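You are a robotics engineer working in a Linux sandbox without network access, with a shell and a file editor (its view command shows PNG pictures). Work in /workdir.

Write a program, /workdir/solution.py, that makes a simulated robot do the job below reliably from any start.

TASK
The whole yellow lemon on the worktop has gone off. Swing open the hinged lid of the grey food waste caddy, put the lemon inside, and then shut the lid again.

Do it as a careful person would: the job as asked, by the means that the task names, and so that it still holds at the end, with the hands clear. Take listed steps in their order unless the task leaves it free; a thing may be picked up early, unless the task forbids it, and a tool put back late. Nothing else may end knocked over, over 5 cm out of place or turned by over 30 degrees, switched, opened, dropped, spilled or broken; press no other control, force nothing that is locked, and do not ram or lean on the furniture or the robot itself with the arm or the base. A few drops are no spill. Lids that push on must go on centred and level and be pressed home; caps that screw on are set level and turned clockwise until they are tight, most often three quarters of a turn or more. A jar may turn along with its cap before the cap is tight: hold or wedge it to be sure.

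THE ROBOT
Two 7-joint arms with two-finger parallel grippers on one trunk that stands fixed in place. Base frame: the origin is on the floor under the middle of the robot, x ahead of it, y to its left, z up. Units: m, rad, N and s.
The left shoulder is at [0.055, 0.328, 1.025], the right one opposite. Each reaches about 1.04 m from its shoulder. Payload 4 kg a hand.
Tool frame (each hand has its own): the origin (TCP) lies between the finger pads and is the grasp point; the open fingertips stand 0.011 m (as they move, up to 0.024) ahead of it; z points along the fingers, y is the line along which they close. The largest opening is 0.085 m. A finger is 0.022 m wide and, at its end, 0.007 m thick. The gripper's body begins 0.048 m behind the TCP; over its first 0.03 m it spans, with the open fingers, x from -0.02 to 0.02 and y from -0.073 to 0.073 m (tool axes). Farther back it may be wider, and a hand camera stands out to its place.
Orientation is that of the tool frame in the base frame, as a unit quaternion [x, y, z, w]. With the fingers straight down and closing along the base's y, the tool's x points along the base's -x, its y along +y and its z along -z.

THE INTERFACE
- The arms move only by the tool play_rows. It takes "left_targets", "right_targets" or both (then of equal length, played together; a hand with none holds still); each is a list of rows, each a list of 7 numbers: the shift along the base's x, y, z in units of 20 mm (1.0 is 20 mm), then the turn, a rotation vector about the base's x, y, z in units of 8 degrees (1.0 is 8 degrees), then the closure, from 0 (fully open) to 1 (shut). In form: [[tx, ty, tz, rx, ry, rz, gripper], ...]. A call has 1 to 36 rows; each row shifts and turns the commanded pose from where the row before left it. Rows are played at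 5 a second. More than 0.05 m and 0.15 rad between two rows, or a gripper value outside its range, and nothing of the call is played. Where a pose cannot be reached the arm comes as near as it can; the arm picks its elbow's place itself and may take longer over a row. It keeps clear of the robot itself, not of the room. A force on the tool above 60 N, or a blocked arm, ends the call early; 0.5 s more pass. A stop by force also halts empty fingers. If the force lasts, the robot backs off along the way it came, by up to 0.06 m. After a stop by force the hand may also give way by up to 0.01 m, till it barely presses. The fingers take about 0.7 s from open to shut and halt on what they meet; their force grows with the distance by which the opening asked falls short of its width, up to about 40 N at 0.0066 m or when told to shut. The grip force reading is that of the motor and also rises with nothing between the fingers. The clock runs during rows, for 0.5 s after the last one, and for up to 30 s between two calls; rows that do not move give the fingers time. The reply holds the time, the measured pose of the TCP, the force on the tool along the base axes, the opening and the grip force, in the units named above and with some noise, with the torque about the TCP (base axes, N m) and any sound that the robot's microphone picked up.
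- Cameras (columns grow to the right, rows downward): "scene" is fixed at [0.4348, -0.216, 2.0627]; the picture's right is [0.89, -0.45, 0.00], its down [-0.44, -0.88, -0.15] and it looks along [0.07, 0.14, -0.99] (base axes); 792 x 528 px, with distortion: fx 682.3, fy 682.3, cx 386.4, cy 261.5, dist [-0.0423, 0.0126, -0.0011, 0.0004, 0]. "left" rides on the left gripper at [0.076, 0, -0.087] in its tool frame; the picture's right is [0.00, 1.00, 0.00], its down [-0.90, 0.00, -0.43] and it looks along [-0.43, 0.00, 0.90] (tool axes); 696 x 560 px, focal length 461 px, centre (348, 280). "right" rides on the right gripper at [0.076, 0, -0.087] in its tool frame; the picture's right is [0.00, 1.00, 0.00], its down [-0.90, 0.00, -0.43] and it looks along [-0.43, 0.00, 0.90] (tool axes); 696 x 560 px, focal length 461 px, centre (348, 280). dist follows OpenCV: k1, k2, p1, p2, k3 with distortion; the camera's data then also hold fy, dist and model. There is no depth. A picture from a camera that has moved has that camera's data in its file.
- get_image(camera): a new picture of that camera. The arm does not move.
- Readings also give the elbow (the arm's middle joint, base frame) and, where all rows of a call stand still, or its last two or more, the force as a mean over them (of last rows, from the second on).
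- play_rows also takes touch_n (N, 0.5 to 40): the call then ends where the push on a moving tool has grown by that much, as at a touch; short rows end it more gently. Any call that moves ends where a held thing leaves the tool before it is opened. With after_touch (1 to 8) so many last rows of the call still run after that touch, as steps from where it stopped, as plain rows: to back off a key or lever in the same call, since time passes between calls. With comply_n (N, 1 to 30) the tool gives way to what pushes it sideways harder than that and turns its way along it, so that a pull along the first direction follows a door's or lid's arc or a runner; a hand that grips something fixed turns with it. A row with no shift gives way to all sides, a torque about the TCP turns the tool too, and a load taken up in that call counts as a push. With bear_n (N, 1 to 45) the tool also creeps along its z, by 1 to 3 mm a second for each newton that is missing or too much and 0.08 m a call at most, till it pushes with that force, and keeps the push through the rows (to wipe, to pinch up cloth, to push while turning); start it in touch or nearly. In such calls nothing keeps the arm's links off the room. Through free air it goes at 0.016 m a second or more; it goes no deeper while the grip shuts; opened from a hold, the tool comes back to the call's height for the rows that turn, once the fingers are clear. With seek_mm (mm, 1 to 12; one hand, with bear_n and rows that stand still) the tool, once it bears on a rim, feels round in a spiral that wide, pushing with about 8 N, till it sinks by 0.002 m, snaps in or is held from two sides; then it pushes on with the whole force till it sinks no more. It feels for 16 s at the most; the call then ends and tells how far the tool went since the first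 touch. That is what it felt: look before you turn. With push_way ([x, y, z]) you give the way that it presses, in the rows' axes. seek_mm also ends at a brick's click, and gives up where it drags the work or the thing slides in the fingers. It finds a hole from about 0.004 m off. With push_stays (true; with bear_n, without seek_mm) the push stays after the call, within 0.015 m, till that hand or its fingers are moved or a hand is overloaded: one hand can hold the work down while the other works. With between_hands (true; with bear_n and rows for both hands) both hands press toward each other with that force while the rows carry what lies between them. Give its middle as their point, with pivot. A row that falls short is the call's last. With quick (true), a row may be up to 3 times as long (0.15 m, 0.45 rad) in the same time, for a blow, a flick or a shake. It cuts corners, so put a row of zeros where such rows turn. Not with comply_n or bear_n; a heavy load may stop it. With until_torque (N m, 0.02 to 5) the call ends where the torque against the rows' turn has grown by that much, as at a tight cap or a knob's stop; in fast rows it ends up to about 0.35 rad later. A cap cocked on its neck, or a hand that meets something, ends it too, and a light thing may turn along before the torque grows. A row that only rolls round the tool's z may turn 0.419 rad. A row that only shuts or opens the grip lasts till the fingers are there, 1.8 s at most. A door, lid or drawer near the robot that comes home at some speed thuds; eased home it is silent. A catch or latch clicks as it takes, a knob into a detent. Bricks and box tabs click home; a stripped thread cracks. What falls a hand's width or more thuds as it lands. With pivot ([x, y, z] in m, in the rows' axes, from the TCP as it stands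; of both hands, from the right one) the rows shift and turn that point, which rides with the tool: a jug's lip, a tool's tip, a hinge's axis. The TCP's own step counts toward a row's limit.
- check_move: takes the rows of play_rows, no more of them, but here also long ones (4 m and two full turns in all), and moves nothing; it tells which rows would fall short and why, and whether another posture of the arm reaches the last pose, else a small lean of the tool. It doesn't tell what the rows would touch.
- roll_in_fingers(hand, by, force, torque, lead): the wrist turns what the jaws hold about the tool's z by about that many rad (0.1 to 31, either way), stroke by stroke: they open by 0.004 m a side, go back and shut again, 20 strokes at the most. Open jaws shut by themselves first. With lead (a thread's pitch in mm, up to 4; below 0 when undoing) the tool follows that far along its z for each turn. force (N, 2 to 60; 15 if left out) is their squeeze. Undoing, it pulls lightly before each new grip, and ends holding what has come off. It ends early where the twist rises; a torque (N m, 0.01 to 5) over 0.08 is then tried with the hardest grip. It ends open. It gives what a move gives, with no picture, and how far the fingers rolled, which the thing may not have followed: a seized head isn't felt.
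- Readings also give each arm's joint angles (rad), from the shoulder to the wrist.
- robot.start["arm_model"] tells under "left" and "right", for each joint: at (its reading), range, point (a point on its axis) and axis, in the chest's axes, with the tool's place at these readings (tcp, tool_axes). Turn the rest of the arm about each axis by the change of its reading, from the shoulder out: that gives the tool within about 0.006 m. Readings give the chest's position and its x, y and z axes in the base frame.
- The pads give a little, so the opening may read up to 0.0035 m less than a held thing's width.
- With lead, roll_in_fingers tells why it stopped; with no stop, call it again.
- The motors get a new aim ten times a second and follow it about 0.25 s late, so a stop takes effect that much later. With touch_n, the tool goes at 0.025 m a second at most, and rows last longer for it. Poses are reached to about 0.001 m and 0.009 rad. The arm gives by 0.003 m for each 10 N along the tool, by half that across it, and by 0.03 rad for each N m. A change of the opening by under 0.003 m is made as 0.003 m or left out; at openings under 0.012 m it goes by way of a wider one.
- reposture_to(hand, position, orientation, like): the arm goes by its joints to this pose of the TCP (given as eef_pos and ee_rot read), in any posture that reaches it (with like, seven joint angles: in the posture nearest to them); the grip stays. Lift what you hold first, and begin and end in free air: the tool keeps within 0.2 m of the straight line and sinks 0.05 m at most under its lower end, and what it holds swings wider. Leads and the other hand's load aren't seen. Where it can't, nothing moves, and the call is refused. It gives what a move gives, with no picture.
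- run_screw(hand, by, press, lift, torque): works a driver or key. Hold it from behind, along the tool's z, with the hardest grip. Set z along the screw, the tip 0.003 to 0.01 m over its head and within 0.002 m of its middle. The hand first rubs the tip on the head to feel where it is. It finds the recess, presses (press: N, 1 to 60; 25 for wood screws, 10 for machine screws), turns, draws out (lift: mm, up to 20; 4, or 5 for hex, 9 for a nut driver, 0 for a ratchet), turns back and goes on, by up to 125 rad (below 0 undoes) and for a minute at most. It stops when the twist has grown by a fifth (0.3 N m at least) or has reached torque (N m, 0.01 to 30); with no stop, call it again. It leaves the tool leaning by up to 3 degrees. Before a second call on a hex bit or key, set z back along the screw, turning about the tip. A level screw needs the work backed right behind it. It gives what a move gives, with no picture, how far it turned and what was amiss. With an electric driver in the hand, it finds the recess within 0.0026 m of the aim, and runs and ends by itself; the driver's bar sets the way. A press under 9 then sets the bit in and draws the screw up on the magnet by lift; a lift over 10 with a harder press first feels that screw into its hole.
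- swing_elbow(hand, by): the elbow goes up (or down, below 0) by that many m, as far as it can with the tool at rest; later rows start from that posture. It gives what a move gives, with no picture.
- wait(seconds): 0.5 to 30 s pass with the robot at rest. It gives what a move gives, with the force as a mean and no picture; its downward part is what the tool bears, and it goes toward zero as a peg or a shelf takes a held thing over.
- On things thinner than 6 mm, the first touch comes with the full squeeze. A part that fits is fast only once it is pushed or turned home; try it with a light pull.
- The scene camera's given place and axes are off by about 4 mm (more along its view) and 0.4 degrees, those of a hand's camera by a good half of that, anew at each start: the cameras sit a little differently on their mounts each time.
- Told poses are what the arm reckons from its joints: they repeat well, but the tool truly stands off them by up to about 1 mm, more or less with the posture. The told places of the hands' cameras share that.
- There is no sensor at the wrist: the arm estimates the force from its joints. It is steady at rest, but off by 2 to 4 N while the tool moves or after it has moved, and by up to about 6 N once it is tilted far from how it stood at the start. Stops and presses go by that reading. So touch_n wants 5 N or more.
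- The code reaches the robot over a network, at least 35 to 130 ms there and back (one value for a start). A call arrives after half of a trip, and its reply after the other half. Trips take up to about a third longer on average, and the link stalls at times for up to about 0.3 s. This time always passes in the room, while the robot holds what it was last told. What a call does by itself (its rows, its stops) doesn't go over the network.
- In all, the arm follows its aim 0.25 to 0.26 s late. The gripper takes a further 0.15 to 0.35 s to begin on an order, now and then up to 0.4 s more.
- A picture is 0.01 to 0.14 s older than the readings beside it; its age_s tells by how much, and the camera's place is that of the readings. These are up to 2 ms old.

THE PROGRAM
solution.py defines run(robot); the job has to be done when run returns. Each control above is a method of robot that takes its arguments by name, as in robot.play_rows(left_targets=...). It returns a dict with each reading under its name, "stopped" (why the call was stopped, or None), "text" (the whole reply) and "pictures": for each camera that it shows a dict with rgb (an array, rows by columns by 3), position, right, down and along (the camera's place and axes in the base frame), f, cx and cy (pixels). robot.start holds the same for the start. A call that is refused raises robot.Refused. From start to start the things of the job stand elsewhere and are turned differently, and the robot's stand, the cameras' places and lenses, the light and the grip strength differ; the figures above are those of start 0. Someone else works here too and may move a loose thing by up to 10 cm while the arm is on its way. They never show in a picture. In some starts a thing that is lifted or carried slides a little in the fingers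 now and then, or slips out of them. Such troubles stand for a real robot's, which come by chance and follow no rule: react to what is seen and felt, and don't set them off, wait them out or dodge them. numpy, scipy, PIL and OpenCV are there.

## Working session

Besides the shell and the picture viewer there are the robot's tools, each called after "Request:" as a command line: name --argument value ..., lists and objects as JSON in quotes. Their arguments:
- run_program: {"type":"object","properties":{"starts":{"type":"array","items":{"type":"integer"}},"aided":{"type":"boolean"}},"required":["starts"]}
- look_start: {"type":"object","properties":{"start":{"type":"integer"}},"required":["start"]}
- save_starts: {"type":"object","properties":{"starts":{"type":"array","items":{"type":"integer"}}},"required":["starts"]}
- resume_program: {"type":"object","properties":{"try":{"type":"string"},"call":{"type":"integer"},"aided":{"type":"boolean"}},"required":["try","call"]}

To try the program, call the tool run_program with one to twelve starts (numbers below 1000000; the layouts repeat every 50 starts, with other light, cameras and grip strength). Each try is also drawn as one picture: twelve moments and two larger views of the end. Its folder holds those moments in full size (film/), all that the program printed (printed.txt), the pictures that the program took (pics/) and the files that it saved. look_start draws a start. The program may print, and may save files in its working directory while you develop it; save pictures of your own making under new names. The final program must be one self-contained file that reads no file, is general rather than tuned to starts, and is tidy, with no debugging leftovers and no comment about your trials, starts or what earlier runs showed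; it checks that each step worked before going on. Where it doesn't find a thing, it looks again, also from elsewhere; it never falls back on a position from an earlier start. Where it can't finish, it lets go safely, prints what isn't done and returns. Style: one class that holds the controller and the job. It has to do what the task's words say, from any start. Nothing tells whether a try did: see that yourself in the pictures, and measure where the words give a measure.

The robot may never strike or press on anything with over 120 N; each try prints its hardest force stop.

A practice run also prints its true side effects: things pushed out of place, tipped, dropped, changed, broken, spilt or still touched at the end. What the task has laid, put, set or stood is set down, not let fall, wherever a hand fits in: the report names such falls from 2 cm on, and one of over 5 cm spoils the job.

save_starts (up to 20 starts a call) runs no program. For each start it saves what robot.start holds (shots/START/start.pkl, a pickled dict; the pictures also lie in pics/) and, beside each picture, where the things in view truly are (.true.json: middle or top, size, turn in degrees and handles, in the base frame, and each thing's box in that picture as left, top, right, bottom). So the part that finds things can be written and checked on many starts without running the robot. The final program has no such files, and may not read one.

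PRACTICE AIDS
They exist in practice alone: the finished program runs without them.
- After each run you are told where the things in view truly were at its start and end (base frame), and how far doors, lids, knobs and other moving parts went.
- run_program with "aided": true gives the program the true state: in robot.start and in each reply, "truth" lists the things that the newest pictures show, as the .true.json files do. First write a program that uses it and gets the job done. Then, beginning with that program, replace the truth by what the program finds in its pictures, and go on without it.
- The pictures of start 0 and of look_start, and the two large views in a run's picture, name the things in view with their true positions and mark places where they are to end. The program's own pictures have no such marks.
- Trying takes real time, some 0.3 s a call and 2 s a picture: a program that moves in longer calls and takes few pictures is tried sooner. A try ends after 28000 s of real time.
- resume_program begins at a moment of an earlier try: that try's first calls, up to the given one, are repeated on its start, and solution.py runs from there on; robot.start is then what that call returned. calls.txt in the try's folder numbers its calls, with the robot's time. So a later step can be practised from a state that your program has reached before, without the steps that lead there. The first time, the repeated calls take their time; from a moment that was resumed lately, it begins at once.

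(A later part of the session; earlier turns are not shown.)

```bash
cd /workdir; sed -n 420,800p dev/main.py
```

```text
    return [blob[1:] for blob in sorted(found, key=lambda blob: -blob[0])]


def worktop_edge(view, origin):
    """The worktop's inward direction and its front edge's offset along it: where the wood begins."""
    x, y = np.meshgrid(*[np.arange(-0.6, 0.6, 0.008)] * 2)
    offsets = np.stack([x, y, 0 * x], -1)
    grey = np.median(sample(view["rgb"], project(view, origin + ring(0.05, 0.05, 0.02, 0.2, 40)[0])), 0)
    colour = cv2.blur(sample(view["rgb"], project(view, origin + offsets)) / np.maximum(grey, 1), (2, 2))
    seen = in_view(view, origin + offsets)
    wood, offsets = (colour[..., 2] < 0.72 * colour[..., 0])[seen], offsets[seen]
    ways = turn(2, np.radians(np.arange(-70, 71, 2)))[..., 0]
    steps = []
    for inward in ways:
        bins = np.round(offsets @ inward / 0.01).astype(int) + 100
        share = np.bincount(bins, wood, 200) / (np.bincount(bins, minlength=200) + 5)
        steps.append([share[k:k + 8].sum() - share[k - 8:k].sum() for k in range(70, 100)])
    way, k = np.unravel_index(np.argmax(steps), np.shape(steps))
    return ways[way], origin @ ways[way] + (k - 30.5) * 0.01


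class CaddyJob:
    """The controller of both arms and the steps of the job. A step that can't be done raises RuntimeError."""

    def __init__(self, robot):
        self.robot = robot
        self.state = dict(robot.start)
        self.aim = {hand: self.pose(hand) for hand in SIDE}
        self.opening = dict.fromkeys(SIDE, FULL_OPENING)
        self.load = dict.fromkeys(SIDE, NO_BALLS)
        self.mounts = {hand: self.calibrate(hand) for hand in SIDE}
        self.caddy = None
        self.lid = 0.0
        self.inward, self.front = None, None
        self.picked_at = None

    # ------------------------------------------------------------ moving

    def pose(self, hand):
        return np.array(self.state[hand + "_eef_pos"]), Rotation.from_quat(self.state[hand + "_ee_rot"]).as_matrix()

    def width(self, hand):
        return self.state[hand + "_gripper_width"]

    def note(self, hand, reply):
        """Take in a reply; tells whether the hand stands where it was sent."""
        self.state.update(reply)
        (p, R), (aim_p, aim_R) = self.pose(hand), self.aim[hand]
        arrived = (not reply["stopped"] and not any("out of reach" in key for key in reply)
                   and np.linalg.norm(p - aim_p) < 0.01 and Rotation.from_matrix(R @ aim_R.T).magnitude() < 0.08)
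        if not arrived:
            self.aim[hand] = p, R
        return arrived

    def rows(self, hand, p, R, step):
        """Even rows from the present aim through the poses, and the pose after each row."""
        p = np.vstack([self.aim[hand][0], p])
        R = Rotation.from_matrix(np.vstack([self.aim[hand][1][None], np.reshape(R, (-1, 3, 3))]))
        lengths = np.maximum(np.linalg.norm(np.diff(p, axis=0), axis=1), (R[1:] * R[:-1].inv()).magnitude() / 4)
        run = np.r_[0, np.cumsum(lengths / step + 1e-9)]
        marks = np.linspace(0, run[-1], int(np.ceil(run[-1])) + 1)
        p, R = np.column_stack([np.interp(marks, run, column) for column in p.T]), Slerp(run, R)(marks)
        rows = np.column_stack([np.diff(p, axis=0) / 0.02, (R[1:] * R[:-1].inv()).as_rotvec() / np.radians(8),
                                np.full(len(p) - 1, 1 - self.opening[hand] / FULL_OPENING)])
        return rows, p[1:], R[1:].as_matrix()

    def follow(self, hand, p, R, step=0.025, **options):
        """Move through the poses by so much a row; tells whether the last one was reached."""
        rows, p, R = self.rows(hand, p, R, step)
        for part in np.array_split(np.arange(len(rows)), (len(rows) + 35) // 36):
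            self.aim[hand] = p[part[-1]], R[part[-1]]
            if not self.note(hand, self.robot.play_rows(**{hand + "_targets": rows[part].tolist()}, **options)):
                return False
        return True

    def grip(self, hand, opening):
        self.opening[hand] = opening
        row = [0.0] * 6 + [1 - opening / FULL_OPENING]
        self.note(hand, self.robot.play_rows(**{hand + "_targets": [row] * 3}))

    def raise_elbow(self, hand):
        """Bring the arm back to the posture that the plans assume."""
        lack = elbow_at(hand, joints_for(hand, *self.aim[hand]))[2] - self.state[hand + "_elbow"][2]
        if lack > 0.015:
            try:
                self.note(hand, self.robot.swing_elbow(hand=hand, by=float(lack)))
            except self.robot.Refused:
                pass

    def take_posture(self, hand, q):
        """Go by the joints to these angles; tells whether it got there."""
        p, R = self.aim[hand] = pose_for(hand, q)
        like = np.insert(q, 2, 0) * np.array([-SIDE[hand], 1, SIDE[hand], 1, SIDE[hand], 1, SIDE[hand]])
        try:
            return self.note(hand, self.robot.reposture_to(hand=hand, position=p.tolist(), like=like.tolist(),
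                                                           orientation=Rotation.from_matrix(R).as_quat().tolist()))
        except self.robot.Refused:
            self.aim[hand] = self.pose(hand)
            return False

    def unfold(self, hand, height, q):
        """From any posture, by way of a height, to these joint angles; tells whether it got there."""
        p, R = self.aim[hand]
        self.follow(hand, p + max(height - p[2], 0.01) * UP, R)
        return self.take_posture(hand, q)

    def sweep(self, hand, p, R):
        """Go round the caddy to a pose and raise the elbow there; tells whether it got there."""
        first = joints_for(hand, *self.aim[hand])
        first[5] += 2 * np.pi * round((SIDE[hand] * self.state[hand + "_joint angles"][6] - first[5]) / (2 * np.pi))
        cost, *poses = self.plan_route(hand, first, (p, R), self.load[hand])
        arrived = np.isfinite(cost) and self.follow(hand, *poses)
        if not self.state["stopped"]:
            self.raise_elbow(hand)
        return arrived

    def travel(self, hand, p, R):
        """Go to a pose through free air, with the other arm at rest; tells whether it got there."""
        for other in set(SIDE) - {hand}:
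            self.rest(other)
        for _ in range(3):
            if self.sweep(hand, p, R):
                return True
            if self.state["stopped"]:
                break
        return False

    def parking(self, hand):
        """The rest posture: beside the trunk, out of the scene camera's way and swung back clear of the lid's whole arc."""
        for swing in (1.35, 1.6, 1.85, 2.1):
            q = rest_joints(hand, swing)
            p, R = pose_for(hand, q)
            if self.caddy is None or all(self.slack(hand, p, R, self.balls(hand), lid, 0.1)[0] >= 1 for lid in ARC[::3]):
                break
        return q

    def stands_at(self, hand, q):
        return (np.linalg.norm(self.pose(hand)[0] - pose_for(hand, q)[0]) < 0.05
                and np.linalg.norm(self.state[hand + "_elbow"] - elbow_at(hand, q)) < 0.035)

    def rest(self, hand):
        q = self.parking(hand)
        if not self.stands_at(hand, q) and self.caddy is not None:
            self.sweep(hand, *pose_for(hand, q))
        if not self.stands_at(hand, q) and self.unfold(hand, WORKTOP + 0.47, q + RAISE):
            self.take_posture(hand, q)

    # ------------------------------------------------------------ seeing

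    def calibrate(self, hand):
        """Where the hand's camera truly sits in the tool frame, from the finger pads in its picture."""
        view = dict(self.robot.start["pictures"][hand], position=np.zeros(3), **CAMERA_AXES)
        points, tangents = pad_edges(self.width(hand))
        spread = np.array([0.002] * 3 + [0.004] * 3)
        error = np.zeros(6)
        for blur in (4, 2, 1):
            def cost(errors):
                seen = support(view, blur, points - CAMERA_PLACE, tangents, *frames(errors))
                return 0.002 * ((errors / spread) ** 2).sum(1) - seen.mean(1)

            error, _ = minimise(cost, error, spread * blur / 4)
        shift, R = frames(error)
        return CAMERA_PLACE - shift @ R, {name: np.array(axis) @ R for name, axis in CAMERA_AXES.items()}

    def look(self, camera):
        reply = self.robot.get_image(camera=camera)
        self.state.update(reply)
        view = dict(reply["pictures"][camera])
        if camera in SIDE:
            (p, R), (place, axes) = self.pose(camera), self.mounts[camera]
            self.aim[camera] = p, R
            view.update({name: R @ axis for name, axis in axes.items()}, position=p + R @ place)
            balls = self.balls(camera)
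            balls = balls[balls[:, 2] > -0.07]
            view["covers"] = np.column_stack([placed(balls[:, :3], p, R), balls[:, 3] + 0.002])
        return view

    def pan(self, hand):
        """Pictures from a hand that is raised at its rest and swung high over the worktop."""
        q, views = self.parking(hand), []
        if self.take_posture(hand, q + RAISE):
            for swing in (0.5, -0.1, -0.7):
                if self.take_posture(hand, rest_joints(hand, swing) + RAISE):
                    views.append(self.look(hand))
            self.take_posture(hand, q + RAISE)
        self.take_posture(hand, q)
        return views

    def lookouts(self):
        """Sets of pictures to seek things in: twice the scene's, with both arms out of the way, then the hands'."""
        for hand in SIDE:
            self.rest(hand)
        for _ in range(2):
            yield [self.look("scene")]
        yield [view for hand in SIDE for view in self.pan(hand)]

    def find_caddy(self):
        """Find the caddy, first of all near where it last was, and tell its lid's state."""
        near = self.caddy
        for views in self.lookouts():
            fits = [(view, fit_caddy([view], rough, lid, 0.008, (3, 1.5, 0.8))[1], lid)
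                    for view in views for rough, lid in caddy_guesses(view, near)]
            best = max(fits, key=lambda fit: evidence(*fit), default=None)
            if best and evidence(*best) > 30:
                view, self.caddy, self.lid = best
                if self.inward is None:
                    self.inward, self.front = worktop_edge(view, self.caddy[:3])
                return
            near = None
        raise RuntimeError("the caddy can't be found")

    def survey(self, view):
        """Refine the caddy's pose from close by; gives how far it was off, or infinity if it isn't seen."""
        fits = [fit_caddy([view], rough, self.lid, 0.002, (2.5, 1.2)) for rough in search_near(view, self.caddy, self.lid, 0.036)]
        score, pose = max(fits, key=lambda fit: fit[0], default=(0.0, None))
        if score < 0.36:
            return np.inf
        if not self.lid:
            # The shut caddy looks much the same from behind.
            _, about = fit_caddy([view], pose + 2 * QUARTER_TURN, 0.0, 0.003, (2.5, 1.2))
            if evidence(view, about, 0.0) > evidence(view, pose, 0.0) + 4:
                pose = about
        off = np.linalg.norm((pose - self.caddy)[:4] * [1, 1, 1, 0.1])
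        self.caddy = pose
        return off

    def confirm(self, views):
        """Fit the caddy to all these pictures at once; tells whether the last one still shows it there."""
        _, self.caddy = fit_caddy(views, self.caddy, self.lid, 0.0015, (2.5, 1.2))
        return anchoring(views[-1], fit_caddy(views[-1:], self.caddy, self.lid, 0.0005, (1.2,))[1], self.lid) > 0.2

    def spot_lemon(self, view, expected=None):
        """The lemon's centre and heading if the picture shows all of it outside the caddy."""
        for centre, heading, (short, long) in yellow_blobs(view, WORKTOP + LEMON_RADIUS):
            if 0.049 < short < 0.068 and long < 0.095 and not self.in_caddy(centre):
                # Seen end-on the lemon looks round and shows no heading.
                return centre, expected[1] if expected and long < 1.2 * short else heading
        return None

    def in_caddy(self, point):
        origin, axes = frames(self.caddy)
        return outside(*((point - origin) @ axes)[:2], 0.078, 0.091, 0.03) < 0

    def sees_lemon_inside(self, view):
        blobs = yellow_blobs(view, self.caddy[2] + CADDY_FLOOR + LEMON_RADIUS)
        return any(self.in_caddy(centre) and size[0] > 0.012 for centre, _, size in blobs)

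    def find_lemon(self):
        """The lemon's centre and heading on the worktop, or None if it lies in the caddy."""
        for views in self.lookouts():
            for view in views:
                lemon = self.spot_lemon(view)
                if lemon or self.sees_lemon_inside(view):
                    return lemon
        raise RuntimeError("the lemon can't be found")

    # ------------------------------------------------------------ planning

    def balls(self, hand):
        return np.vstack([hand_balls(self.width(hand)), self.load[hand]])

    def slack(self, hand, p, R, balls, lid, room):
        """Margins of tool poses: to the room, and to the arm's reach and joint ranges."""
        q = joints_for(hand, p, R)
        wrist, elbow = p - HAND * R[..., 2], elbow_at(hand, q)
        forearm = wrist[..., None, :] + np.linspace(0, 1, 8)[:, None] * (elbow - wrist)[..., None, :]
        upper_arm = shoulder(hand) + np.linspace(0.5, 0.875, 4)[:, None] * (elbow - shoulder(hand))[..., None, :]
        points = np.concatenate([placed(balls[:, :3], p, R), forearm, upper_arm], -2)
        origin, axes = frames(self.caddy)
        gap = np.minimum(caddy_gap((points - origin) @ axes, np.asarray(lid)[..., None]), points[..., 2] - WORKTOP)
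        gap = np.minimum(gap, self.front + CLEAR_DEPTH - points @ self.inward)
        gap = (gap - np.r_[balls[:, 3], np.full(12, 0.052)]) / np.r_[np.full(len(balls), room), np.full(12, max(room, 0.03))]
        span = wrist - shoulder(hand)
        # With the elbow swung to the best side, the wrist has to bend only this much.
        least_bend = (np.arccos((unit(span) * R[..., 2]).sum(-1).clip(-1, 1))
                      - np.arccos((unit(span) * unit(wrist - elbow)).sum(-1).clip(-1, 1)))
        return np.stack([gap.min(-1), (0.732 - np.linalg.norm(span, axis=-1)) / 0.04, (2.5 - q[..., 2]) / 0.3,
                         (2.8 - np.abs(q[..., 3])) / 0.8, (q[..., 4] - 0.15) / 0.35, (2.45 - q[..., 4]) / 0.6,
                         (2.0 - least_bend) / 0.25, (2.95 - np.abs(q[..., 5])) / 0.7], -1)

    def ease(self, hand, p, R):
        """A comfortable pose in free air near the given one."""
        balls, spread = self.balls(hand), np.array([0.02] * 3 + [0.15] * 3)

        def poses(changes):
            shift, twist = frames(changes)
            return p + shift, twist @ R

        def cost(changes):
            return penalty(self.slack(hand, *poses(changes), balls, self.lid, 0.04)) + 0.15 * ((changes / spread) ** 2).sum(1)

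        return poses(minimise(cost, np.zeros(6), spread, 8)[0])

    def viewpoint(self, hand, p, R):
        """A pose near the given one from which the camera looks down on the caddy's top and lid, past the fingers."""
        balls, spread = self.balls(hand), np.array([0.06] * 3 + [0.15] * 3)
        corners = ring(0.096, 0.109, 0.04, 0.0, 8)[0] + [0.096, 0, 0]
        corners = placed(np.vstack([corners, corners @ turn(1, self.lid)]) + HINGE, *frames(self.caddy))

        def poses(changes):
            shift, twist = frames(changes)
            return p + shift, twist @ R

        def cost(changes):
            places, turns = poses(changes)
            local = ((corners - places[:, None]) @ turns - CAMERA_PLACE) @ np.transpose(list(CAMERA_AXES.values()))
            x, y = np.moveaxis(local[..., :2] / local[..., 2:].clip(min=0.01), -1, 0)
            cut = (np.abs(x) - 0.66).clip(min=0) + (np.abs(y + 0.18) - 0.36).clip(min=0)
            low = (0.65 - unit(places + turns @ CAMERA_PLACE - corners[:8].mean(0))[:, 2]).clip(min=0)
            return (penalty(self.slack(hand, places, turns, balls, self.lid, 0.07)) + 8 * cut.mean(1) + 8 * low ** 2
                    + 0.02 * ((changes / spread) ** 2).sum(1))

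        return poses(minimise(cost, np.zeros(6), 2 * spread, 20)[0])

    def plan_route(self, hand, first, goal, load):
        """The cost and poses of a short sweep from joint angles round the caddy to a pose; infinite if it would touch."""
        last, balls = joints_for(hand, *goal), np.vstack([hand_balls(0.08), load])

        def route(bends, count):
            t = np.linspace(0, 1, count)[:, None]
            bow = np.sin(np.pi * t) * bends[..., None, :6] + np.sin(2 * np.pi * t) * bends[..., None, 6:]
            return pose_for(hand, first + t * (last - first) + bow)

        def cost(bends):
            p, R = route(bends, 31)
            slack = self.slack(hand, p, R, balls, self.lid, 0.05)
            # Half a stride is taken off each gap, so that the thin lid can't hide between two poses.
            gap = slack[..., 0] - np.linalg.norm(np.gradient(p, axis=1), axis=-1) / 2 / 0.05
            slack[..., 0] = 1 + 2 * (gap - 1).clip(max=0) + 2 * gap.clip(max=0)
            costs = penalty(slack)
            if len(load):
                # A load stays low and over the middle of the free strip, where a slip does least harm.
                costs += np.minimum(((p @ self.inward - self.front - 0.13) / 0.12) ** 4, 6) + 2 * (p[..., 2] - WORKTOP)
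            return costs.mean(1) + 0.3 * (bends[:, :6] ** 2 + 4 * bends[:, 6:] ** 2).sum(1)

        spread = min(1.0, np.abs(last - first).max() + 0.05) * np.repeat([0.3, 0.1], 6)
        for scatter in (0, 1.5, 2.5):
            seeds = scatter * spread * RANDOM.normal(size=(300 if scatter else 1, 12))
            bends, value = minimise(cost, seeds[cost(seeds).argmin()], spread, 14, 96)
            p, R = route(bends, 100)
            gaps = 0.05 * self.slack(hand, p, R, balls, self.lid, 0.05)[:, 0]
            if gaps.min() > min(0.015, gaps[0], max(gaps[-1], 0)) - 0.003:
                p[-1], R[-1] = goal
                return value, p[1:], R[1:]
        return np.inf, None, None

    def tab_pose(self, pinch, lean, lid, gap=0.0):
        """Tool poses that hold the tab, or stand off it by a gap, at lid angles and leans."""
        across, roll, flip = pinch
        origin, axes = frames(self.caddy)
        lid_axes = axes @ turn(1, -lid)
        R = lid_axes @ turn(1, -lean) @ turn(0, np.pi + roll)
        contact = np.array([across, 0, pad_tip(TAB_WIDTH * np.cos(roll)) - pinch_depth(roll)])
        tab = origin + axes @ HINGE + lid_axes @ TAB + np.asarray(gap)[..., None] * lid_axes[..., 0]
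        return tab - R @ contact, R * [flip, flip, 1]

    def stand_off(self, pinch, lean, lid, distance):
        """Tool poses just outside the lid's rim and a distance short of the tab."""
        # Leaning a little more keeps the gap from costing any reach.
        p, R = self.tab_pose(pinch, lean + 0.07 * np.maximum(lean, 0), lid, seat(pinch, lean) + 0.008)
        return p - distance * R[..., 2], R

    def plan_swings(self):
        """Ways to swing the lid, the best first: cost, hand, pinch and the lean at each angle of the arc."""
        balls, plans = hand_balls(0.075, with_fingertips=False), []
        for hand in SIDE:
            for across, roll, (low, high), (shut_low, shut_high) in PINCHES:
                for flip in (1, -1):
                    pinch = across, np.radians(roll), flip
                    degrees = np.arange(low, high + 1, 2.5)
                    leans = np.radians(degrees)
                    gaps = seat(pinch, leans).clip(min=0)
                    p, R = self.tab_pose(pinch, leans, ARC[:, None], gaps)
                    costs = penalty(self.slack(hand, p, R, balls, ARC[:, None], 0.01)) + (gaps / 0.003) ** 2
                    costs[0, (degrees < shut_low) | (degrees > shut_high)] = np.inf
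                    # The poses by which the fingers come and go must be in reach too.
                    for end, distance in ((0, 0.0), (0, 0.03), (-1, 0.0), (-1, 0.03)):
                        reach = self.slack(hand, *self.stand_off(pinch, leans, ARC[end], distance), balls, ARC[end], 0.01)[:, 1]
                        costs[end] += 40 * (-reach).clip(min=0)
                    q = joints_for(hand, p, R)
                    # A rolled pinch creeps along the pads when it pivots on the tab.
```

```bash
cd /workdir; sed -n 800,1200p dev/main.py; cat dev/blind.py; cat dev/log.py
```

```text
                    # A rolled pinch creeps along the pads when it pivots on the tab.
                    pivoting = 2 * (leans - leans[:, None]) ** 2 + 0.3 * abs(roll) * np.abs(leans - leans[:, None])
                    total, trail = costs[0], []
                    for k in range(1, len(ARC)):
                        ways = total[:, None] + ((q[k] - q[k - 1][:, None]) ** 2).sum(-1) + pivoting
                        trail.append(ways.argmin(0))
                        total = ways.min(0) + costs[k]
                    picks = [total.argmin()]
                    for before in reversed(trail):
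                        picks.append(before[picks[-1]])
                    plans.append((total.min() + 0.05 * abs(roll), hand, pinch, leans[picks[::-1]]))
        return sorted(plans, key=lambda plan: plan[0])

    def plan_grasp(self, hand, centre, heading, like=None):
        """The cost and pose of the best grip round the lemon's waist; if given, close to an earlier one."""
        balls, limits = hand_balls(0.08), np.array([0.3, 0.95, 0.2])

        def rotation(angles, yaw):
            return turn(2, yaw + angles[..., 0]) @ turn(1, angles[..., 1]) @ turn(0, np.pi + angles[..., 2])

        def cost(angles, yaw):
            R = rotation(angles, yaw)[:, None]
            p = centre + 0.003 * UP + np.array([0, 0, 0.05])[:, None] * UP - np.array([0, 0.05, 0])[:, None] * R[..., 2]
            slack = self.slack(hand, p, R, balls[balls[:, 2] < -0.02], self.lid, 0.015)
            camera_below = (-R[:, 0, 2, 0]).clip(min=0)
            return penalty(slack).mean(1) + 0.5 * ((angles / limits) ** 2 + 4 * (angles / limits) ** 8).sum(1) + 0.3 * camera_below

        yaws, start, spread = [heading, heading + np.pi], np.zeros(3), limits / 2
        if like is not None:
            former, *tilts = Rotation.from_matrix(like * [1, -1, -1]).as_euler("ZYX")
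            yaws, start, spread = [max(yaws, key=lambda yaw: np.cos(yaw - former))], [0, *tilts], [0.1, 0.06, 0.05]
        options = [(*minimise(lambda angles: cost(angles, yaw), start, spread, 6), yaw) for yaw in yaws]
        angles, value, yaw = min(options, key=lambda option: option[1])
        return value, centre + 0.003 * UP, rotation(angles, yaw)

    def plan_descent(self, hand, load):
        """The cost and poses of the best way from above the caddy down to its floor, or as deep as the arm gets."""
        origin, axes = frames(self.caddy)
        balls = np.vstack([hand_balls(0.07), load])
        lowest = CADDY_FLOOR + LEMON_REACH + 0.01

        def path(ends, t):
            bottom = ends[..., None, :6].clip(min=[-1, -1, lowest, -9, -9, -9])
            top = bottom * [1, 1, 0, 1, 1, 1] + np.insert(ends[..., None, 6:], 2, 0.26, -1)
            p, R = frames(top + t[:, None] * (bottom - top))
            return origin + p @ axes.T, R * [1, -1, -1]

        def cost(ends, t=np.linspace(0, 1, 12)):
            p, R = path(ends, t)
            costs = penalty(self.slack(hand, p, R, balls, OPEN, 0.012))
            inside = outside(ends[:, 0], ends[:, 1], 0.05, 0.06, 0.02).clip(min=0)
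            short = ends[:, 2] - lowest
            return (costs.mean(1) + costs.max(1) + 60 * np.abs(short) + 240 * (short - 0.02).clip(min=0) + 1000 * inside
                    + (ends[:, 4:6] ** 2).sum(1) + (ends[:, 8:] ** 2).sum(1))

        seeds = np.zeros((3000, 11))
        seeds[:, :6] = RANDOM.uniform([-0.05, -0.06, lowest, -np.pi, -0.65, -0.65], [0.05, 0.06, 0.14, np.pi, 0.65, 0.65], (3000, 6))
        seeds = seeds[np.argsort(cost(seeds, np.ones(1)))[:150]]
        spread = [0.01, 0.01, 0.015, 0.2, 0.1, 0.1, 0.03, 0.03, 0.1, 0.1, 0.1]
        results = []
        for _ in range(3):
            seeds = seeds[np.argsort(cost(seeds))]
            results.append(minimise(cost, seeds[0], spread, 16, 120))
            seeds = np.vstack([seeds[np.cos(seeds[:, 3] - seeds[0, 3]) < 0.8], seeds[-1]])
        ends, value = min(results, key=lambda result: result[1])
        return value, *path(ends, np.linspace(0, 1, 12))

    def appraise(self, hand, lemon):
        """What it costs a hand to fetch the lemon, to carry it over the caddy and to take it down inside."""
        grasp, p, R = self.plan_grasp(hand, *lemon)
        load = self.lemon_balls(R, lemon[1])
        descent, ps, Rs = self.plan_descent(hand, load)
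        fetch = self.plan_route(hand, self.parking(hand), self.ease(hand, p - 0.11 * R[:, 2], R), NO_BALLS)[0]
        carry = self.plan_route(hand, joints_for(hand, p + 0.05 * UP, R), (ps[0], Rs[0]), load)[0]
        return grasp + fetch, carry, descent

    def plan_relay(self, hand, p, R, heading):
        """The cost and pose of the best place between a gripped lemon and the caddy to lay it down for the other arm."""
        (other,), balls, options = set(SIDE) - {hand}, hand_balls(FULL_OPENING, with_fingertips=False), []
        for share in (0.0, 0.15, 0.3, 0.45, 0.6):
            spot = p + share * (self.caddy[:3] - p) * [1, 1, 0]
            for twist in np.linspace(-1.5, 1.5, 7):
                turned, lemon = turn(2, twist) @ R, (spot - 0.003 * UP, heading + twist)
                stops = spot + np.array([0 * UP, 0.07 * UP, -0.1 * turned[:, 2]])
                laying = penalty(self.slack(hand, stops, turned, balls, self.lid, 0.03)).max() + 0.1 * abs(twist)
                options.append((laying + self.plan_grasp(other, *lemon)[0], laying, spot, turned, lemon))
        _, laying, spot, turned, lemon = min(options, key=lambda option: option[0])
        carry = self.plan_route(hand, joints_for(hand, p + 0.05 * UP, R), (spot + 0.07 * UP, turned), self.lemon_balls(R, heading))[0]
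        return carry + laying + sum(self.appraise(other, lemon)), spot, turned

    def choose_hand(self, lemon):
        """The hand that fetches the lemon, and whether it has to pass it on to the other."""
        costs = {hand: self.appraise(hand, lemon) for hand in SIDE}
        ways = [(sum(costs[hand]), hand, False) for hand in SIDE]
        for hand in SIDE:
            if costs[hand][0] + RELAY_COST < min(ways)[0]:
                relay = self.plan_relay(hand, *self.plan_grasp(hand, *lemon)[1:], lemon[1])[0]
                ways.append((costs[hand][0] + RELAY_COST + relay, hand, True))
        return min(ways)[1:]

    # ------------------------------------------------------------ the lid

    def reach_tab(self, hand, pinch, lean, press):
        """Bring the open fingers to the lid's rim on both sides of the tab, looking on the way."""
        if not self.travel(hand, *self.viewpoint(hand, *self.stand_off(pinch, lean, self.lid, 0.1))):
            return False
        views = [self.look(hand)]
        if self.survey(views[0]) > 0.045 or not self.travel(hand, *self.ease(hand, *self.stand_off(pinch, lean, self.lid, 0.09))):
            return False
        views.append(self.look(hand))
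        if not self.confirm(views):
            return False
        for share in (1 / 3, 1 / 2, 1):
            self.follow(hand, *between(self.aim[hand], self.stand_off(pinch, lean, self.lid, 0.03), share), step=0.01)
            if not self.confirm(views + [self.look(hand)]):
                return False
        # Closing fingers also advance, so most of their closing is done before they touch.
        self.opening[hand] = TAB_WIDTH + 0.008
        return (self.follow(hand, *self.stand_off(pinch, lean, self.lid, 0.0), step=0.005, touch_n=15)
                and self.follow(hand, *self.tab_pose(pinch, lean, self.lid, seat(pinch, lean) - press), step=0.002))

    def holds_tab(self, hand):
        return abs(self.width(hand) - TAB_WIDTH) < 0.0025 and self.state[hand + "_grasp_force"] > 3

    def tab_path(self, pinch, leans, arc):
        """Tool poses that carry the pinched tab along the arc, ending firmly shut or just short of the open stop."""
        p, R = self.tab_pose(pinch, leans[0], arc[0], np.array([seat(pinch, leans[0]), 0.0]))
        seated = (p[0] - p[1]) @ R
        angles = np.interp(arc, ARC, ARC - np.radians(np.r_[0.6, np.zeros(len(ARC) - 2), 1.5]))
        # The upright lid is kept in slight tension: pushed down, it would tip the caddy backward.
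        p, R = self.tab_pose(pinch, leans, angles, np.interp(angles, [0, 1.45, OPEN], [0, 0.0012, 0.0007]))
        return p + R @ seated, R

    def swing_once(self, plan, goal, press):
        """Pinch the tab and carry it along the lid's arc; tells whether the lid is then seen at its goal."""
        _, hand, pinch, leans = plan
        arc, leans = (ARC, leans) if goal else (ARC[::-1], leans[::-1])
        held = self.reach_tab(hand, pinch, leans[0], press)
        if held:
            self.grip(hand, TAB_WIDTH - 0.0045)
            held = self.holds_tab(hand)
        if held:
            p, R = self.tab_path(pinch, leans, arc)
            held = self.follow(hand, p[1:-1], R[1:-1], step=0.01) and self.follow(hand, p[-1], R[-1], step=0.001)
            held = held and self.holds_tab(hand)
        if held:
            self.lid = goal
        self.back_off(hand)
        return held and self.travel(hand, *self.viewpoint(hand, *self.aim[hand])) and self.survey(self.look(hand)) < 0.045

    def back_off(self, hand):
        """Open the fingers and take them away from the tab: outward from the hinge, then backward."""
        self.grip(hand, FULL_OPENING)
        (p, R), (origin, axes) = self.aim[hand], frames(self.caddy)
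        outward = unit((p - origin) @ axes * [1, 0, 1] - HINGE) @ axes.T
        self.follow(hand, [p + 0.008 * outward, p + 0.008 * outward - 0.03 * R[:, 2]], [R, R], step=0.006)
        self.follow(hand, *self.ease(hand, p + 0.008 * outward - 0.08 * R[:, 2], R), step=0.015)

    def swing_lid(self, goal):
        for attempt in range(8):
            if self.lid == goal:
                return
            plans = self.plan_swings()
            plans = [plan for plan in plans if plan[0] < plans[0][0] + 6]
            # The open lid would give way to the fingers, so only the shut one is pressed.
            press = (0.0012 if goal else -0.0005) + 0.0005 * (attempt % 3)
            swung = self.swing_once(plans[attempt // 2 % len(plans)], goal, press)
            if not (swung and goal):
                self.find_caddy()
        if self.lid != goal:
            raise RuntimeError("the lid's tab can't be held")

    # ------------------------------------------------------------ the lemon

    def lemon_balls(self, R, heading):
        """The lemon in the frame of a tool that has just gripped it."""
        along = turn(2, heading)[:, 0] @ R
        return np.array([[*(k * along - 0.003 * UP @ R), radius] for k, radius in ((-0.022, 0.021), (0, 0.03), (0.022, 0.021))])

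    def holds_lemon(self, hand):
        if self.opening[hand] == 0 and self.width(hand) > 0.035:
            return True
        self.load[hand] = NO_BALLS
        return False

    def pick_lemon(self, hand, lemon):
        cost, p, R = self.plan_grasp(hand, *lemon)
        for distance in (0.11, 0.06):
            if cost > HOPELESS_COST or not self.travel(hand, *self.ease(hand, p - distance * R[:, 2], R)):
                return False
            expected, lemon = lemon, self.spot_lemon(self.look(hand), lemon)
            if lemon is None or np.linalg.norm(lemon[0] - expected[0]) > distance / 4 or abs(np.sin(lemon[1] - expected[1])) > 0.5:
                return False
            _, p, R = self.plan_grasp(hand, *lemon, like=R)
        self.follow(hand, p - 0.05 * R[:, 2], R, step=0.01)
        if self.follow(hand, p, R, step=0.005, touch_n=15):
            self.grip(hand, 0.0)
        if not self.holds_lemon(hand):
            self.grip(hand, FULL_OPENING)
            self.follow(hand, p - 0.08 * R[:, 2], R, step=0.015)
            return False
        self.load[hand], self.picked_at = self.lemon_balls(R, lemon[1]), (p, R)
        self.follow(hand, p + 0.05 * UP, R, step=0.01)
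        return self.holds_lemon(hand)

    def clearance(self, hand, floor):
        """How high the held lemon hangs over a level."""
        load = self.load[hand]
        return (placed(load[:, :3], *self.aim[hand])[:, 2] - load[:, 3]).min() - floor

    def set_down(self, hand, floor, opening):
        """Lower the held lemon onto what lies under it, as far as the arm fits, and let go unless it still hangs high."""
        p, R = self.aim[hand]
        lower = p - np.linspace(0.001, max(self.clearance(hand, floor), 0.001), 20)[:, None] * UP
        fits = self.slack(hand, lower[1:], R, hand_balls(opening), self.lid, 0.03)[:, 0] > -0.25
        self.follow(hand, lower[fits.cumprod().sum()], R, step=0.004, touch_n=10)
        if self.clearance(hand, floor) < 0.045:
            self.load[hand] = NO_BALLS
            self.grip(hand, opening)

    def lay_down(self, hand, p, R):
        """Lay the held lemon on the worktop at a pose like the one that picked it up; it stays held unless it gets there."""
        if self.travel(hand, *self.ease(hand, p + 0.07 * UP, R)):
            self.follow(hand, p + 0.01 * UP, R, step=0.005, touch_n=15)
        if self.holds_lemon(hand) and np.linalg.norm(self.pose(hand)[0] - p) < 0.03:
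            self.set_down(hand, WORKTOP, FULL_OPENING)
            self.follow(hand, self.aim[hand][0] - 0.1 * R[:, 2], R, step=0.015)

    def put_in(self, hand):
        """Take the held lemon down to the caddy's floor; tells whether it is seen to lie there."""
        for _ in range(3):
            _, p, R = self.plan_descent(hand, self.load[hand])
            if not self.travel(hand, p[0], R[0]):
                return False
            before, view = self.caddy, self.look(hand)
            if not self.holds_lemon(hand):
                return self.sees_lemon_inside(view)
            off = self.survey(view)
            if off > 0.04:
                return False
            if off > 0.008:
                continue
            p += self.caddy[:3] - before[:3]
            self.follow(hand, p, R, step=0.005, touch_n=15)
            reached = np.linalg.norm(p - self.aim[hand][0], axis=1).argmin()
            floor = self.caddy[2] + CADDY_FLOOR
            if self.holds_lemon(hand) and self.clearance(hand, floor) < 0.08:
                self.set_down(hand, floor, 0.072)
            self.follow(hand, p[reached::-1], R[reached::-1], step=0.012)
            if not self.holds_lemon(hand):
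                self.grip(hand, FULL_OPENING)
                return self.sees_lemon_inside(self.look(hand))
        return False

    def bin_lemon(self):
        for _ in range(7):
            lemon = self.find_lemon()
            if lemon is None:
                return
            hand, passes_on = self.choose_hand(lemon)
            if self.pick_lemon(hand, lemon):
                if passes_on:
                    self.lay_down(hand, *self.plan_relay(hand, *self.picked_at, lemon[1])[1:])
                elif self.put_in(hand):
                    return
            self.let_go()
            self.find_caddy()
            if self.holds_lemon(hand):
                if self.lid == OPEN and self.put_in(hand):
                    return
                break
            self.swing_lid(OPEN)
        raise RuntimeError("the lemon can't be brought into the caddy")

    # ------------------------------------------------------------ the job

    def let_go(self):
        """Open both hands; a held lemon is first laid back where it was, and is never let fall."""
        for hand in SIDE:
            if self.holds_lemon(hand):
                self.lay_down(hand, *self.picked_at)
            if self.opening[hand] != FULL_OPENING and not self.holds_lemon(hand):
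                self.grip(hand, FULL_OPENING)

    def run(self):
        steps = [("open the lid", lambda: self.swing_lid(OPEN)), ("put the lemon inside", self.bin_lemon),
                 ("shut the lid", lambda: self.swing_lid(0.0))]
        try:
            for hand in SIDE:
                self.unfold(hand, WORKTOP + 0.32, rest_joints(hand))
            self.find_caddy()
            while steps:
                steps[0][1]()
                steps.pop(0)
            print("Done: the lemon lies in the caddy and the lid is shut.")
        except (RuntimeError, self.robot.Refused) as trouble:
            print(f"Not done: {', '.join(name for name, _ in steps)} ({trouble}).")
            self.let_go()
        for hand in SIDE:
            self.rest(hand)


def run(robot):
    CaddyJob(robot).run()


class Blind(Logged):
    blind = {'find_caddy': 2, 'find_lemon': 2}
    def look(s, camera):
        v = super().look(camera)
        if camera == 'scene':
            who = __import__('inspect').stack()[2].function
            if s.blind.get(who, 0) > 0:
                s.blind[who] -= 1
                v['rgb'] = np.full_like(v['rgb'], 90)
        return v
    def find_caddy(s):
        super().find_caddy(); print(s.t(), 'edge', s.inward, s.front)
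Logged = Blind


import pickle, time as _time
np.set_printoptions(precision=3, suppress=True, linewidth=200)
_print = print
_log = open('log.txt', 'w')
def print(*a):
    _print(*a, file=_log, flush=True)
    if isinstance(a[0], str) and a[0].startswith(('Done', 'Not done', 'END')): _print(*a)
class Logged(CaddyJob):
    truth = {}
    views = []
    def t(s): return '%5.1f' % s.state['time_s']
    def true_caddy(s):
        c, l = s.truth.get('food waste caddy'), s.truth.get('food waste caddy lid')
        return None if not (c and l) else (np.array(c['centre']), np.radians(c['yaw'] - 90), l['now'], np.array(l['handles'][0]))
    def err(s):
        t = s.true_caddy()
        if t is None or s.caddy is None: return ''
        o, A = frames(s.caddy); L = A @ turn(1, -s.lid)
        return 'true %s lid %.0f xy err %s tab err(u,s,n) %s' % (t[0][:2], t[2], np.round((o - t[0])[:2] * 1000), np.round((o + A @ HINGE + L @ [.1965, 0, .004] - t[3]) @ L * 1000, 1))
    def look(s, camera):
        v = super().look(camera)
        for t in s.state.get('truth') or []: s.truth[t['name']] = t
        s.views.append(dict(view=dict(v), camera=camera, caddy=s.caddy, lid=s.lid, truth=dict(s.truth), why=__import__('inspect').stack()[1].function, t=s.state['time_s']))
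        s.last = v
        return v
    def note(s, hand, reply):
        aim = s.aim[hand]; ok = super().note(hand, reply)
        if not ok or np.linalg.norm(s.pose(hand)[0] - aim[0]) > .003: print(s.t(), '  !!' if not ok else '  ..', hand, reply['stopped'], [(k, reply[k]) for k in reply if not k.startswith(('left_', 'right_', 'chest', 'time', 'text', 'pict', 'truth', 'stopped'))], s.state[hand + '_wrist_force'], (s.pose(hand)[0] - aim[0]) * 1000, '%.3f' % Rotation.from_matrix(s.pose(hand)[1] @ aim[1].T).magnitude(), s.state[hand + '_joint angles'])
        for l in reply['text'].split('\n'):
            if 'sound' in l or 'thud' in l or 'heard' in l: print(s.t(), '  ##', l)
        return ok
    def survey(s, view):
        r = super().survey(view)
        print(s.t(), 'survey %.4f score %.2f' % (r, fit_caddy([s.last], s.caddy, s.lid, 0.0001, (1.2,))[0]), s.err()); return r
    def confirm(s, views):
        r = super().confirm(views)
        print(s.t(), 'confirm', r, 'score %.2f' % fit_caddy(views[-1:], s.caddy, s.lid, 0.0005, (1.2,))[0], s.err()); return r
    def find_caddy(s):
        super().find_caddy(); print(s.t(), 'find_caddy', s.caddy, '%.0f' % np.degrees(s.lid), s.err())
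    def sees_lemon_inside(s, view):
        r = super().sees_lemon_inside(view); print(s.t(), 'inside', r, s.truth.get('lemon', {}).get('centre')); return r
    def spot_lemon(s, view, e=None):
        r = super().spot_lemon(view, e); t = s.truth.get('lemon')
        print(s.t(), 'lemon', r and (r[0], round(float(r[1]), 2)), t and t['centre'], '' if r else yellow_blobs(view, .929)); return r
    def grip(s, hand, o):
        super().grip(hand, o)
        if o < .08: print(s.t(), 'grip', hand, '%.4f' % o, s.width(hand), s.state[hand + '_grasp_force'], s.state[hand + '_wrist_force'])
    def raise_elbow(s, hand):
        e = lambda: np.linalg.norm(elbow_at(hand, joints_for(hand, *s.aim[hand])) - s.state[hand + '_elbow']); a = e()
        super().raise_elbow(hand)
        print(s.t(), 'at', hand, s.pose(hand)[0], 'elbow off %.3f -> %.3f' % (a, e()), np.round(s.state[hand + '_joint angles'], 2))
    def swing_once(s, plan, goal, press):
        print(s.t(), 'SWING %.1f' % plan[0], plan[1], np.array(plan[2]), np.degrees(plan[3][::4])); r = super().swing_once(plan, goal, press); print(s.t(), 'swing', r); return r
    def pick_lemon(s, hand, lemon):
        r = super().pick_lemon(hand, lemon); print(s.t(), 'PICK', hand, r, s.width(hand)); return r
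    def put_in(s, hand):
        r = super().put_in(hand); print(s.t(), 'PUT', hand, r, s.truth.get('lemon', {}).get('centre'), s.err()); return r
    def back_off(s, hand):
        print(s.t(), 'back_off', s.width(hand), s.state[hand + '_wrist_force'], s.state[hand + '_joint angles']); super().back_off(hand)
    def choose_hand(s, lemon):
        r = super().choose_hand(lemon); print(s.t(), 'CHOOSE', r); return r
    def plan_relay(s, hand, p, R, h):
        r = super().plan_relay(hand, p, R, h); print(s.t(), 'HANDOVER plan', hand, '%.1f' % r[0], r[1]); return r
    def lay_down(s, hand, p, R):
        super().lay_down(hand, p, R); print(s.t(), 'LAY', hand, p, s.width(hand))
    def appraise(s, hand, lemon):
        r = super().appraise(hand, lemon); print(s.t(), 'appraise', hand, lemon[0], np.array(r)); return r
    def plan_route(s, hand, first, goal, load):
        r = super().plan_route(hand, first, goal, load)
        if __import__('inspect').stack()[1].function == 'sweep':
            print(s.t(), 'route', hand, '%.2f' % r[0], 'NO ROUTE !!' if r[1] is None else 'gap %.0f' % (50 * s.slack(hand, r[1], r[2], s.balls(hand), s.lid, .05)[:, 0].min()))
        return r
    def set_down(s, hand, floor, o):
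        a = s.pose(hand)[0]; super().set_down(hand, floor, o); print(s.t(), 'set_down', a, s.pose(hand)[0], 'tilt %.0f' % np.degrees(np.arccos(min(1, -s.pose(hand)[1][2, 2]))))
def run(robot):
    j = Logged(robot); j.views = []; j.truth = {}
    try: j.run()
    finally:
        for v in j.views: v['view'].pop('gradients', None)
        pickle.dump(j.views, open('views.pkl', 'wb'))
        print('END', j.t(), 'cpu %.0f' % _time.process_time())
```

```bash
cd /workdir; cp dev/main.py dev/main_v11.py; cat dev/main.py dev/log.py dev/blind.py > solution.py; python -c "import ast;ast.parse(open('solution.py').read())"; awk '{ if (length($0)>m) m=length($0) } END {print m}' dev/main.py
```

```text
142
```

Request:
run_program --starts '[7,28,49]' --aided true

```text
start 7: the program ran to its end; ended at 274 s after 111 calls; force stops 0; side effects: none; picture: runs/047_start7/film.png
truly, at the start (base frame, m): food waste caddy lid middle [0.424, -0.526, 1.096], turned to -0.0 degrees (shut 0.0, open 108.0); lemon middle [0.669, -0.226, 0.928]; food waste caddy middle [0.424, -0.527, 0.995], turned 144.0 degrees; food waste caddy handle middle [0.368, -0.602, 1.054], turned to -94.0 degrees (shut -94.0, open 94.0); sponge middle [0.414, -0.824, 0.914]; greasy plate middle [0.159, -1.036, 0.91], turned -135.0 degrees
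truly, at the end (base frame, m): food waste caddy lid middle [0.419, -0.529, 1.096], turned to -0.0 degrees (shut 0.0, open 108.0); lemon middle [0.421, -0.512, 0.933]; food waste caddy middle [0.419, -0.53, 0.995], turned 145.0 degrees; food waste caddy handle middle [0.365, -0.607, 1.054], turned to -94.0 degrees (shut -94.0, open 94.0)
truly, parts that move: food waste caddy lid turns from 0 (shut) to 108 (open) degrees: -0 at the start, -0 to 108 on the way, -0 at the end; food waste caddy handle turns from -94 (shut) to 94 (open) degrees: -94 at the start, -94 to -94 on the way, -94 at the end; pause button slides from 3 (shut) to 0 (open) mm: -0 at the start, -0 to -0 on the way, -0 at the end; spray rocker turns from 12 (shut) to 0 (open) degrees: 0 at the start, 0 to 0 on the way, 0 at the end; spray head slides from 0 (shut) to 150 (open) mm: -0 at the start, -0 to -0 on the way, -0 at the end; tap spout turns from -29 (shut) to 75 (open) degrees: -29.3 at the start, -29.3 to -29.3 on the way, -29.3 at the end; strainer knob slides from 0 (shut) to 4 (open) mm: 0 at the start, 0 to 0 on the way, 0 at the end
Done: the lemon lies in the caddy and the lid is shut.
END 274.3 cpu 45

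start 28: the program ran to its end; ended at 267 s after 106 calls; force stops 0; side effects: none; picture: runs/047_start28/film.png
truly, at the start (base frame, m): food waste caddy lid middle [0.667, -0.286, 1.095], turned to -0.0 degrees (shut 0.0, open 108.0); lemon middle [0.64, 0.354, 0.928]; food waste caddy middle [0.666, -0.286, 0.994], turned 116.0 degrees; food waste caddy handle middle [0.582, -0.327, 1.053], turned to -94.0 degrees (shut -94.0, open 94.0)
truly, at the end (base frame, m): food waste caddy lid middle [0.66, -0.288, 1.095], turned to -0.0 degrees (shut 0.0, open 108.0); lemon middle [0.651, -0.294, 0.932]; food waste caddy middle [0.659, -0.288, 0.994], turned 116.0 degrees
truly, parts that move: food waste caddy lid turns from 0 (shut) to 108 (open) degrees: -0 at the start, -0 to 108 on the way, -0 at the end; food waste caddy handle turns from -94 (shut) to 94 (open) degrees: -94 at the start, -94 to -94 on the way, -94 at the end; spray head slides from 0 (shut) to 150 (open) mm: -0 at the start, -0 to -0 on the way, -0 at the end; spray rocker turns from 12 (shut) to 0 (open) degrees: 0 at the start, 0 to 0 on the way, 0 at the end; pause button slides from 3 (shut) to 0 (open) mm: -0 at the start, -0 to -0 on the way, -0 at the end; toaster browning dial turns from 0 (shut) to 250 (open) degrees: 100 at the start, 100 to 100 on the way, 100 at the end; strainer knob slides from 0 (shut) to 4 (open) mm: 0 at the start, 0 to 0 on the way, 0 at the end
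Done: the lemon lies in the caddy and the lid is shut.
END 267.1 cpu 43

start 49: the program ran to its end; ended at 322 s after 126 calls; force stops 0; side effects: none; picture: runs/047_start49/film.png
truly, at the start (base frame, m): food waste caddy lid middle [0.645, -0.342, 1.095], turned to -0.0 degrees (shut 0.0, open 108.0); lemon middle [0.594, 0.346, 0.928]; food waste caddy middle [0.645, -0.341, 0.994], turned 1.0 degrees; food waste caddy handle middle [0.643, -0.247, 1.053], turned to -94.0 degrees (shut -94.0, open 94.0)
truly, at the end (base frame, m): food waste caddy lid middle [0.643, -0.335, 1.095], turned to -0.0 degrees (shut 0.0, open 108.0); lemon middle [0.626, -0.33, 0.932]; food waste caddy middle [0.643, -0.334, 0.994], turned 0.0 degrees
truly, parts that move: food waste caddy lid turns from 0 (shut) to 108 (open) degrees: -0 at the start, -0 to 108 on the way, -0 at the end; food waste caddy handle turns from -94 (shut) to 94 (open) degrees: -94 at the start, -94 to -94 on the way, -94 at the end; spray rocker turns from 12 (shut) to 0 (open) degrees: 0 at the start, 0 to 0 on the way, 0 at the end; spray head slides from 0 (shut) to 150 (open) mm: -0 at the start, -0 to -0 on the way, -0 at the end; pause button slides from 3 (shut) to 0 (open) mm: -0 at the start, -0 to -0 on the way, -0 at the end
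Done: the lemon lies in the caddy and the lid is shut.
END 321.6 cpu 51
```

```bash
cd /workdir; cp dev/main.py solution.py; md5sum solution.py dev/main.py; grep -n -i -E "truth|pickle|open\(|trial|debug|start [0-9]" solution.py; python -m pyflakes solution.py 2>&1 | head; ls runs | sed 's/.*start//' | sort -n | uniq | tr '\n' ' '
```

```text
65987fc7e7d16db7c68d75f155ee3fcf  solution.py
65987fc7e7d16db7c68d75f155ee3fcf  dev/main.py
python3.13: No module named pyflakes
0 1 2 3 4 5 6 7 8 9 10 11 12 13 14 15 16 17 18 19 20 21 22 23 24 25 26 27 28 29 30 31 32 33 34 35 36 37 38 39 40 41 42 43 44 45 46 47 48 49 54 57 61 67 68 70 73 76 78 84 88 89 91 96 97 99 100 101 103 105 107 108 109 110 111 113 116 124 125 127 128 129 134 138 141 146 147 149 184 196 197 203 207 216 223 226 228 234 238 241 246 247 249 
```

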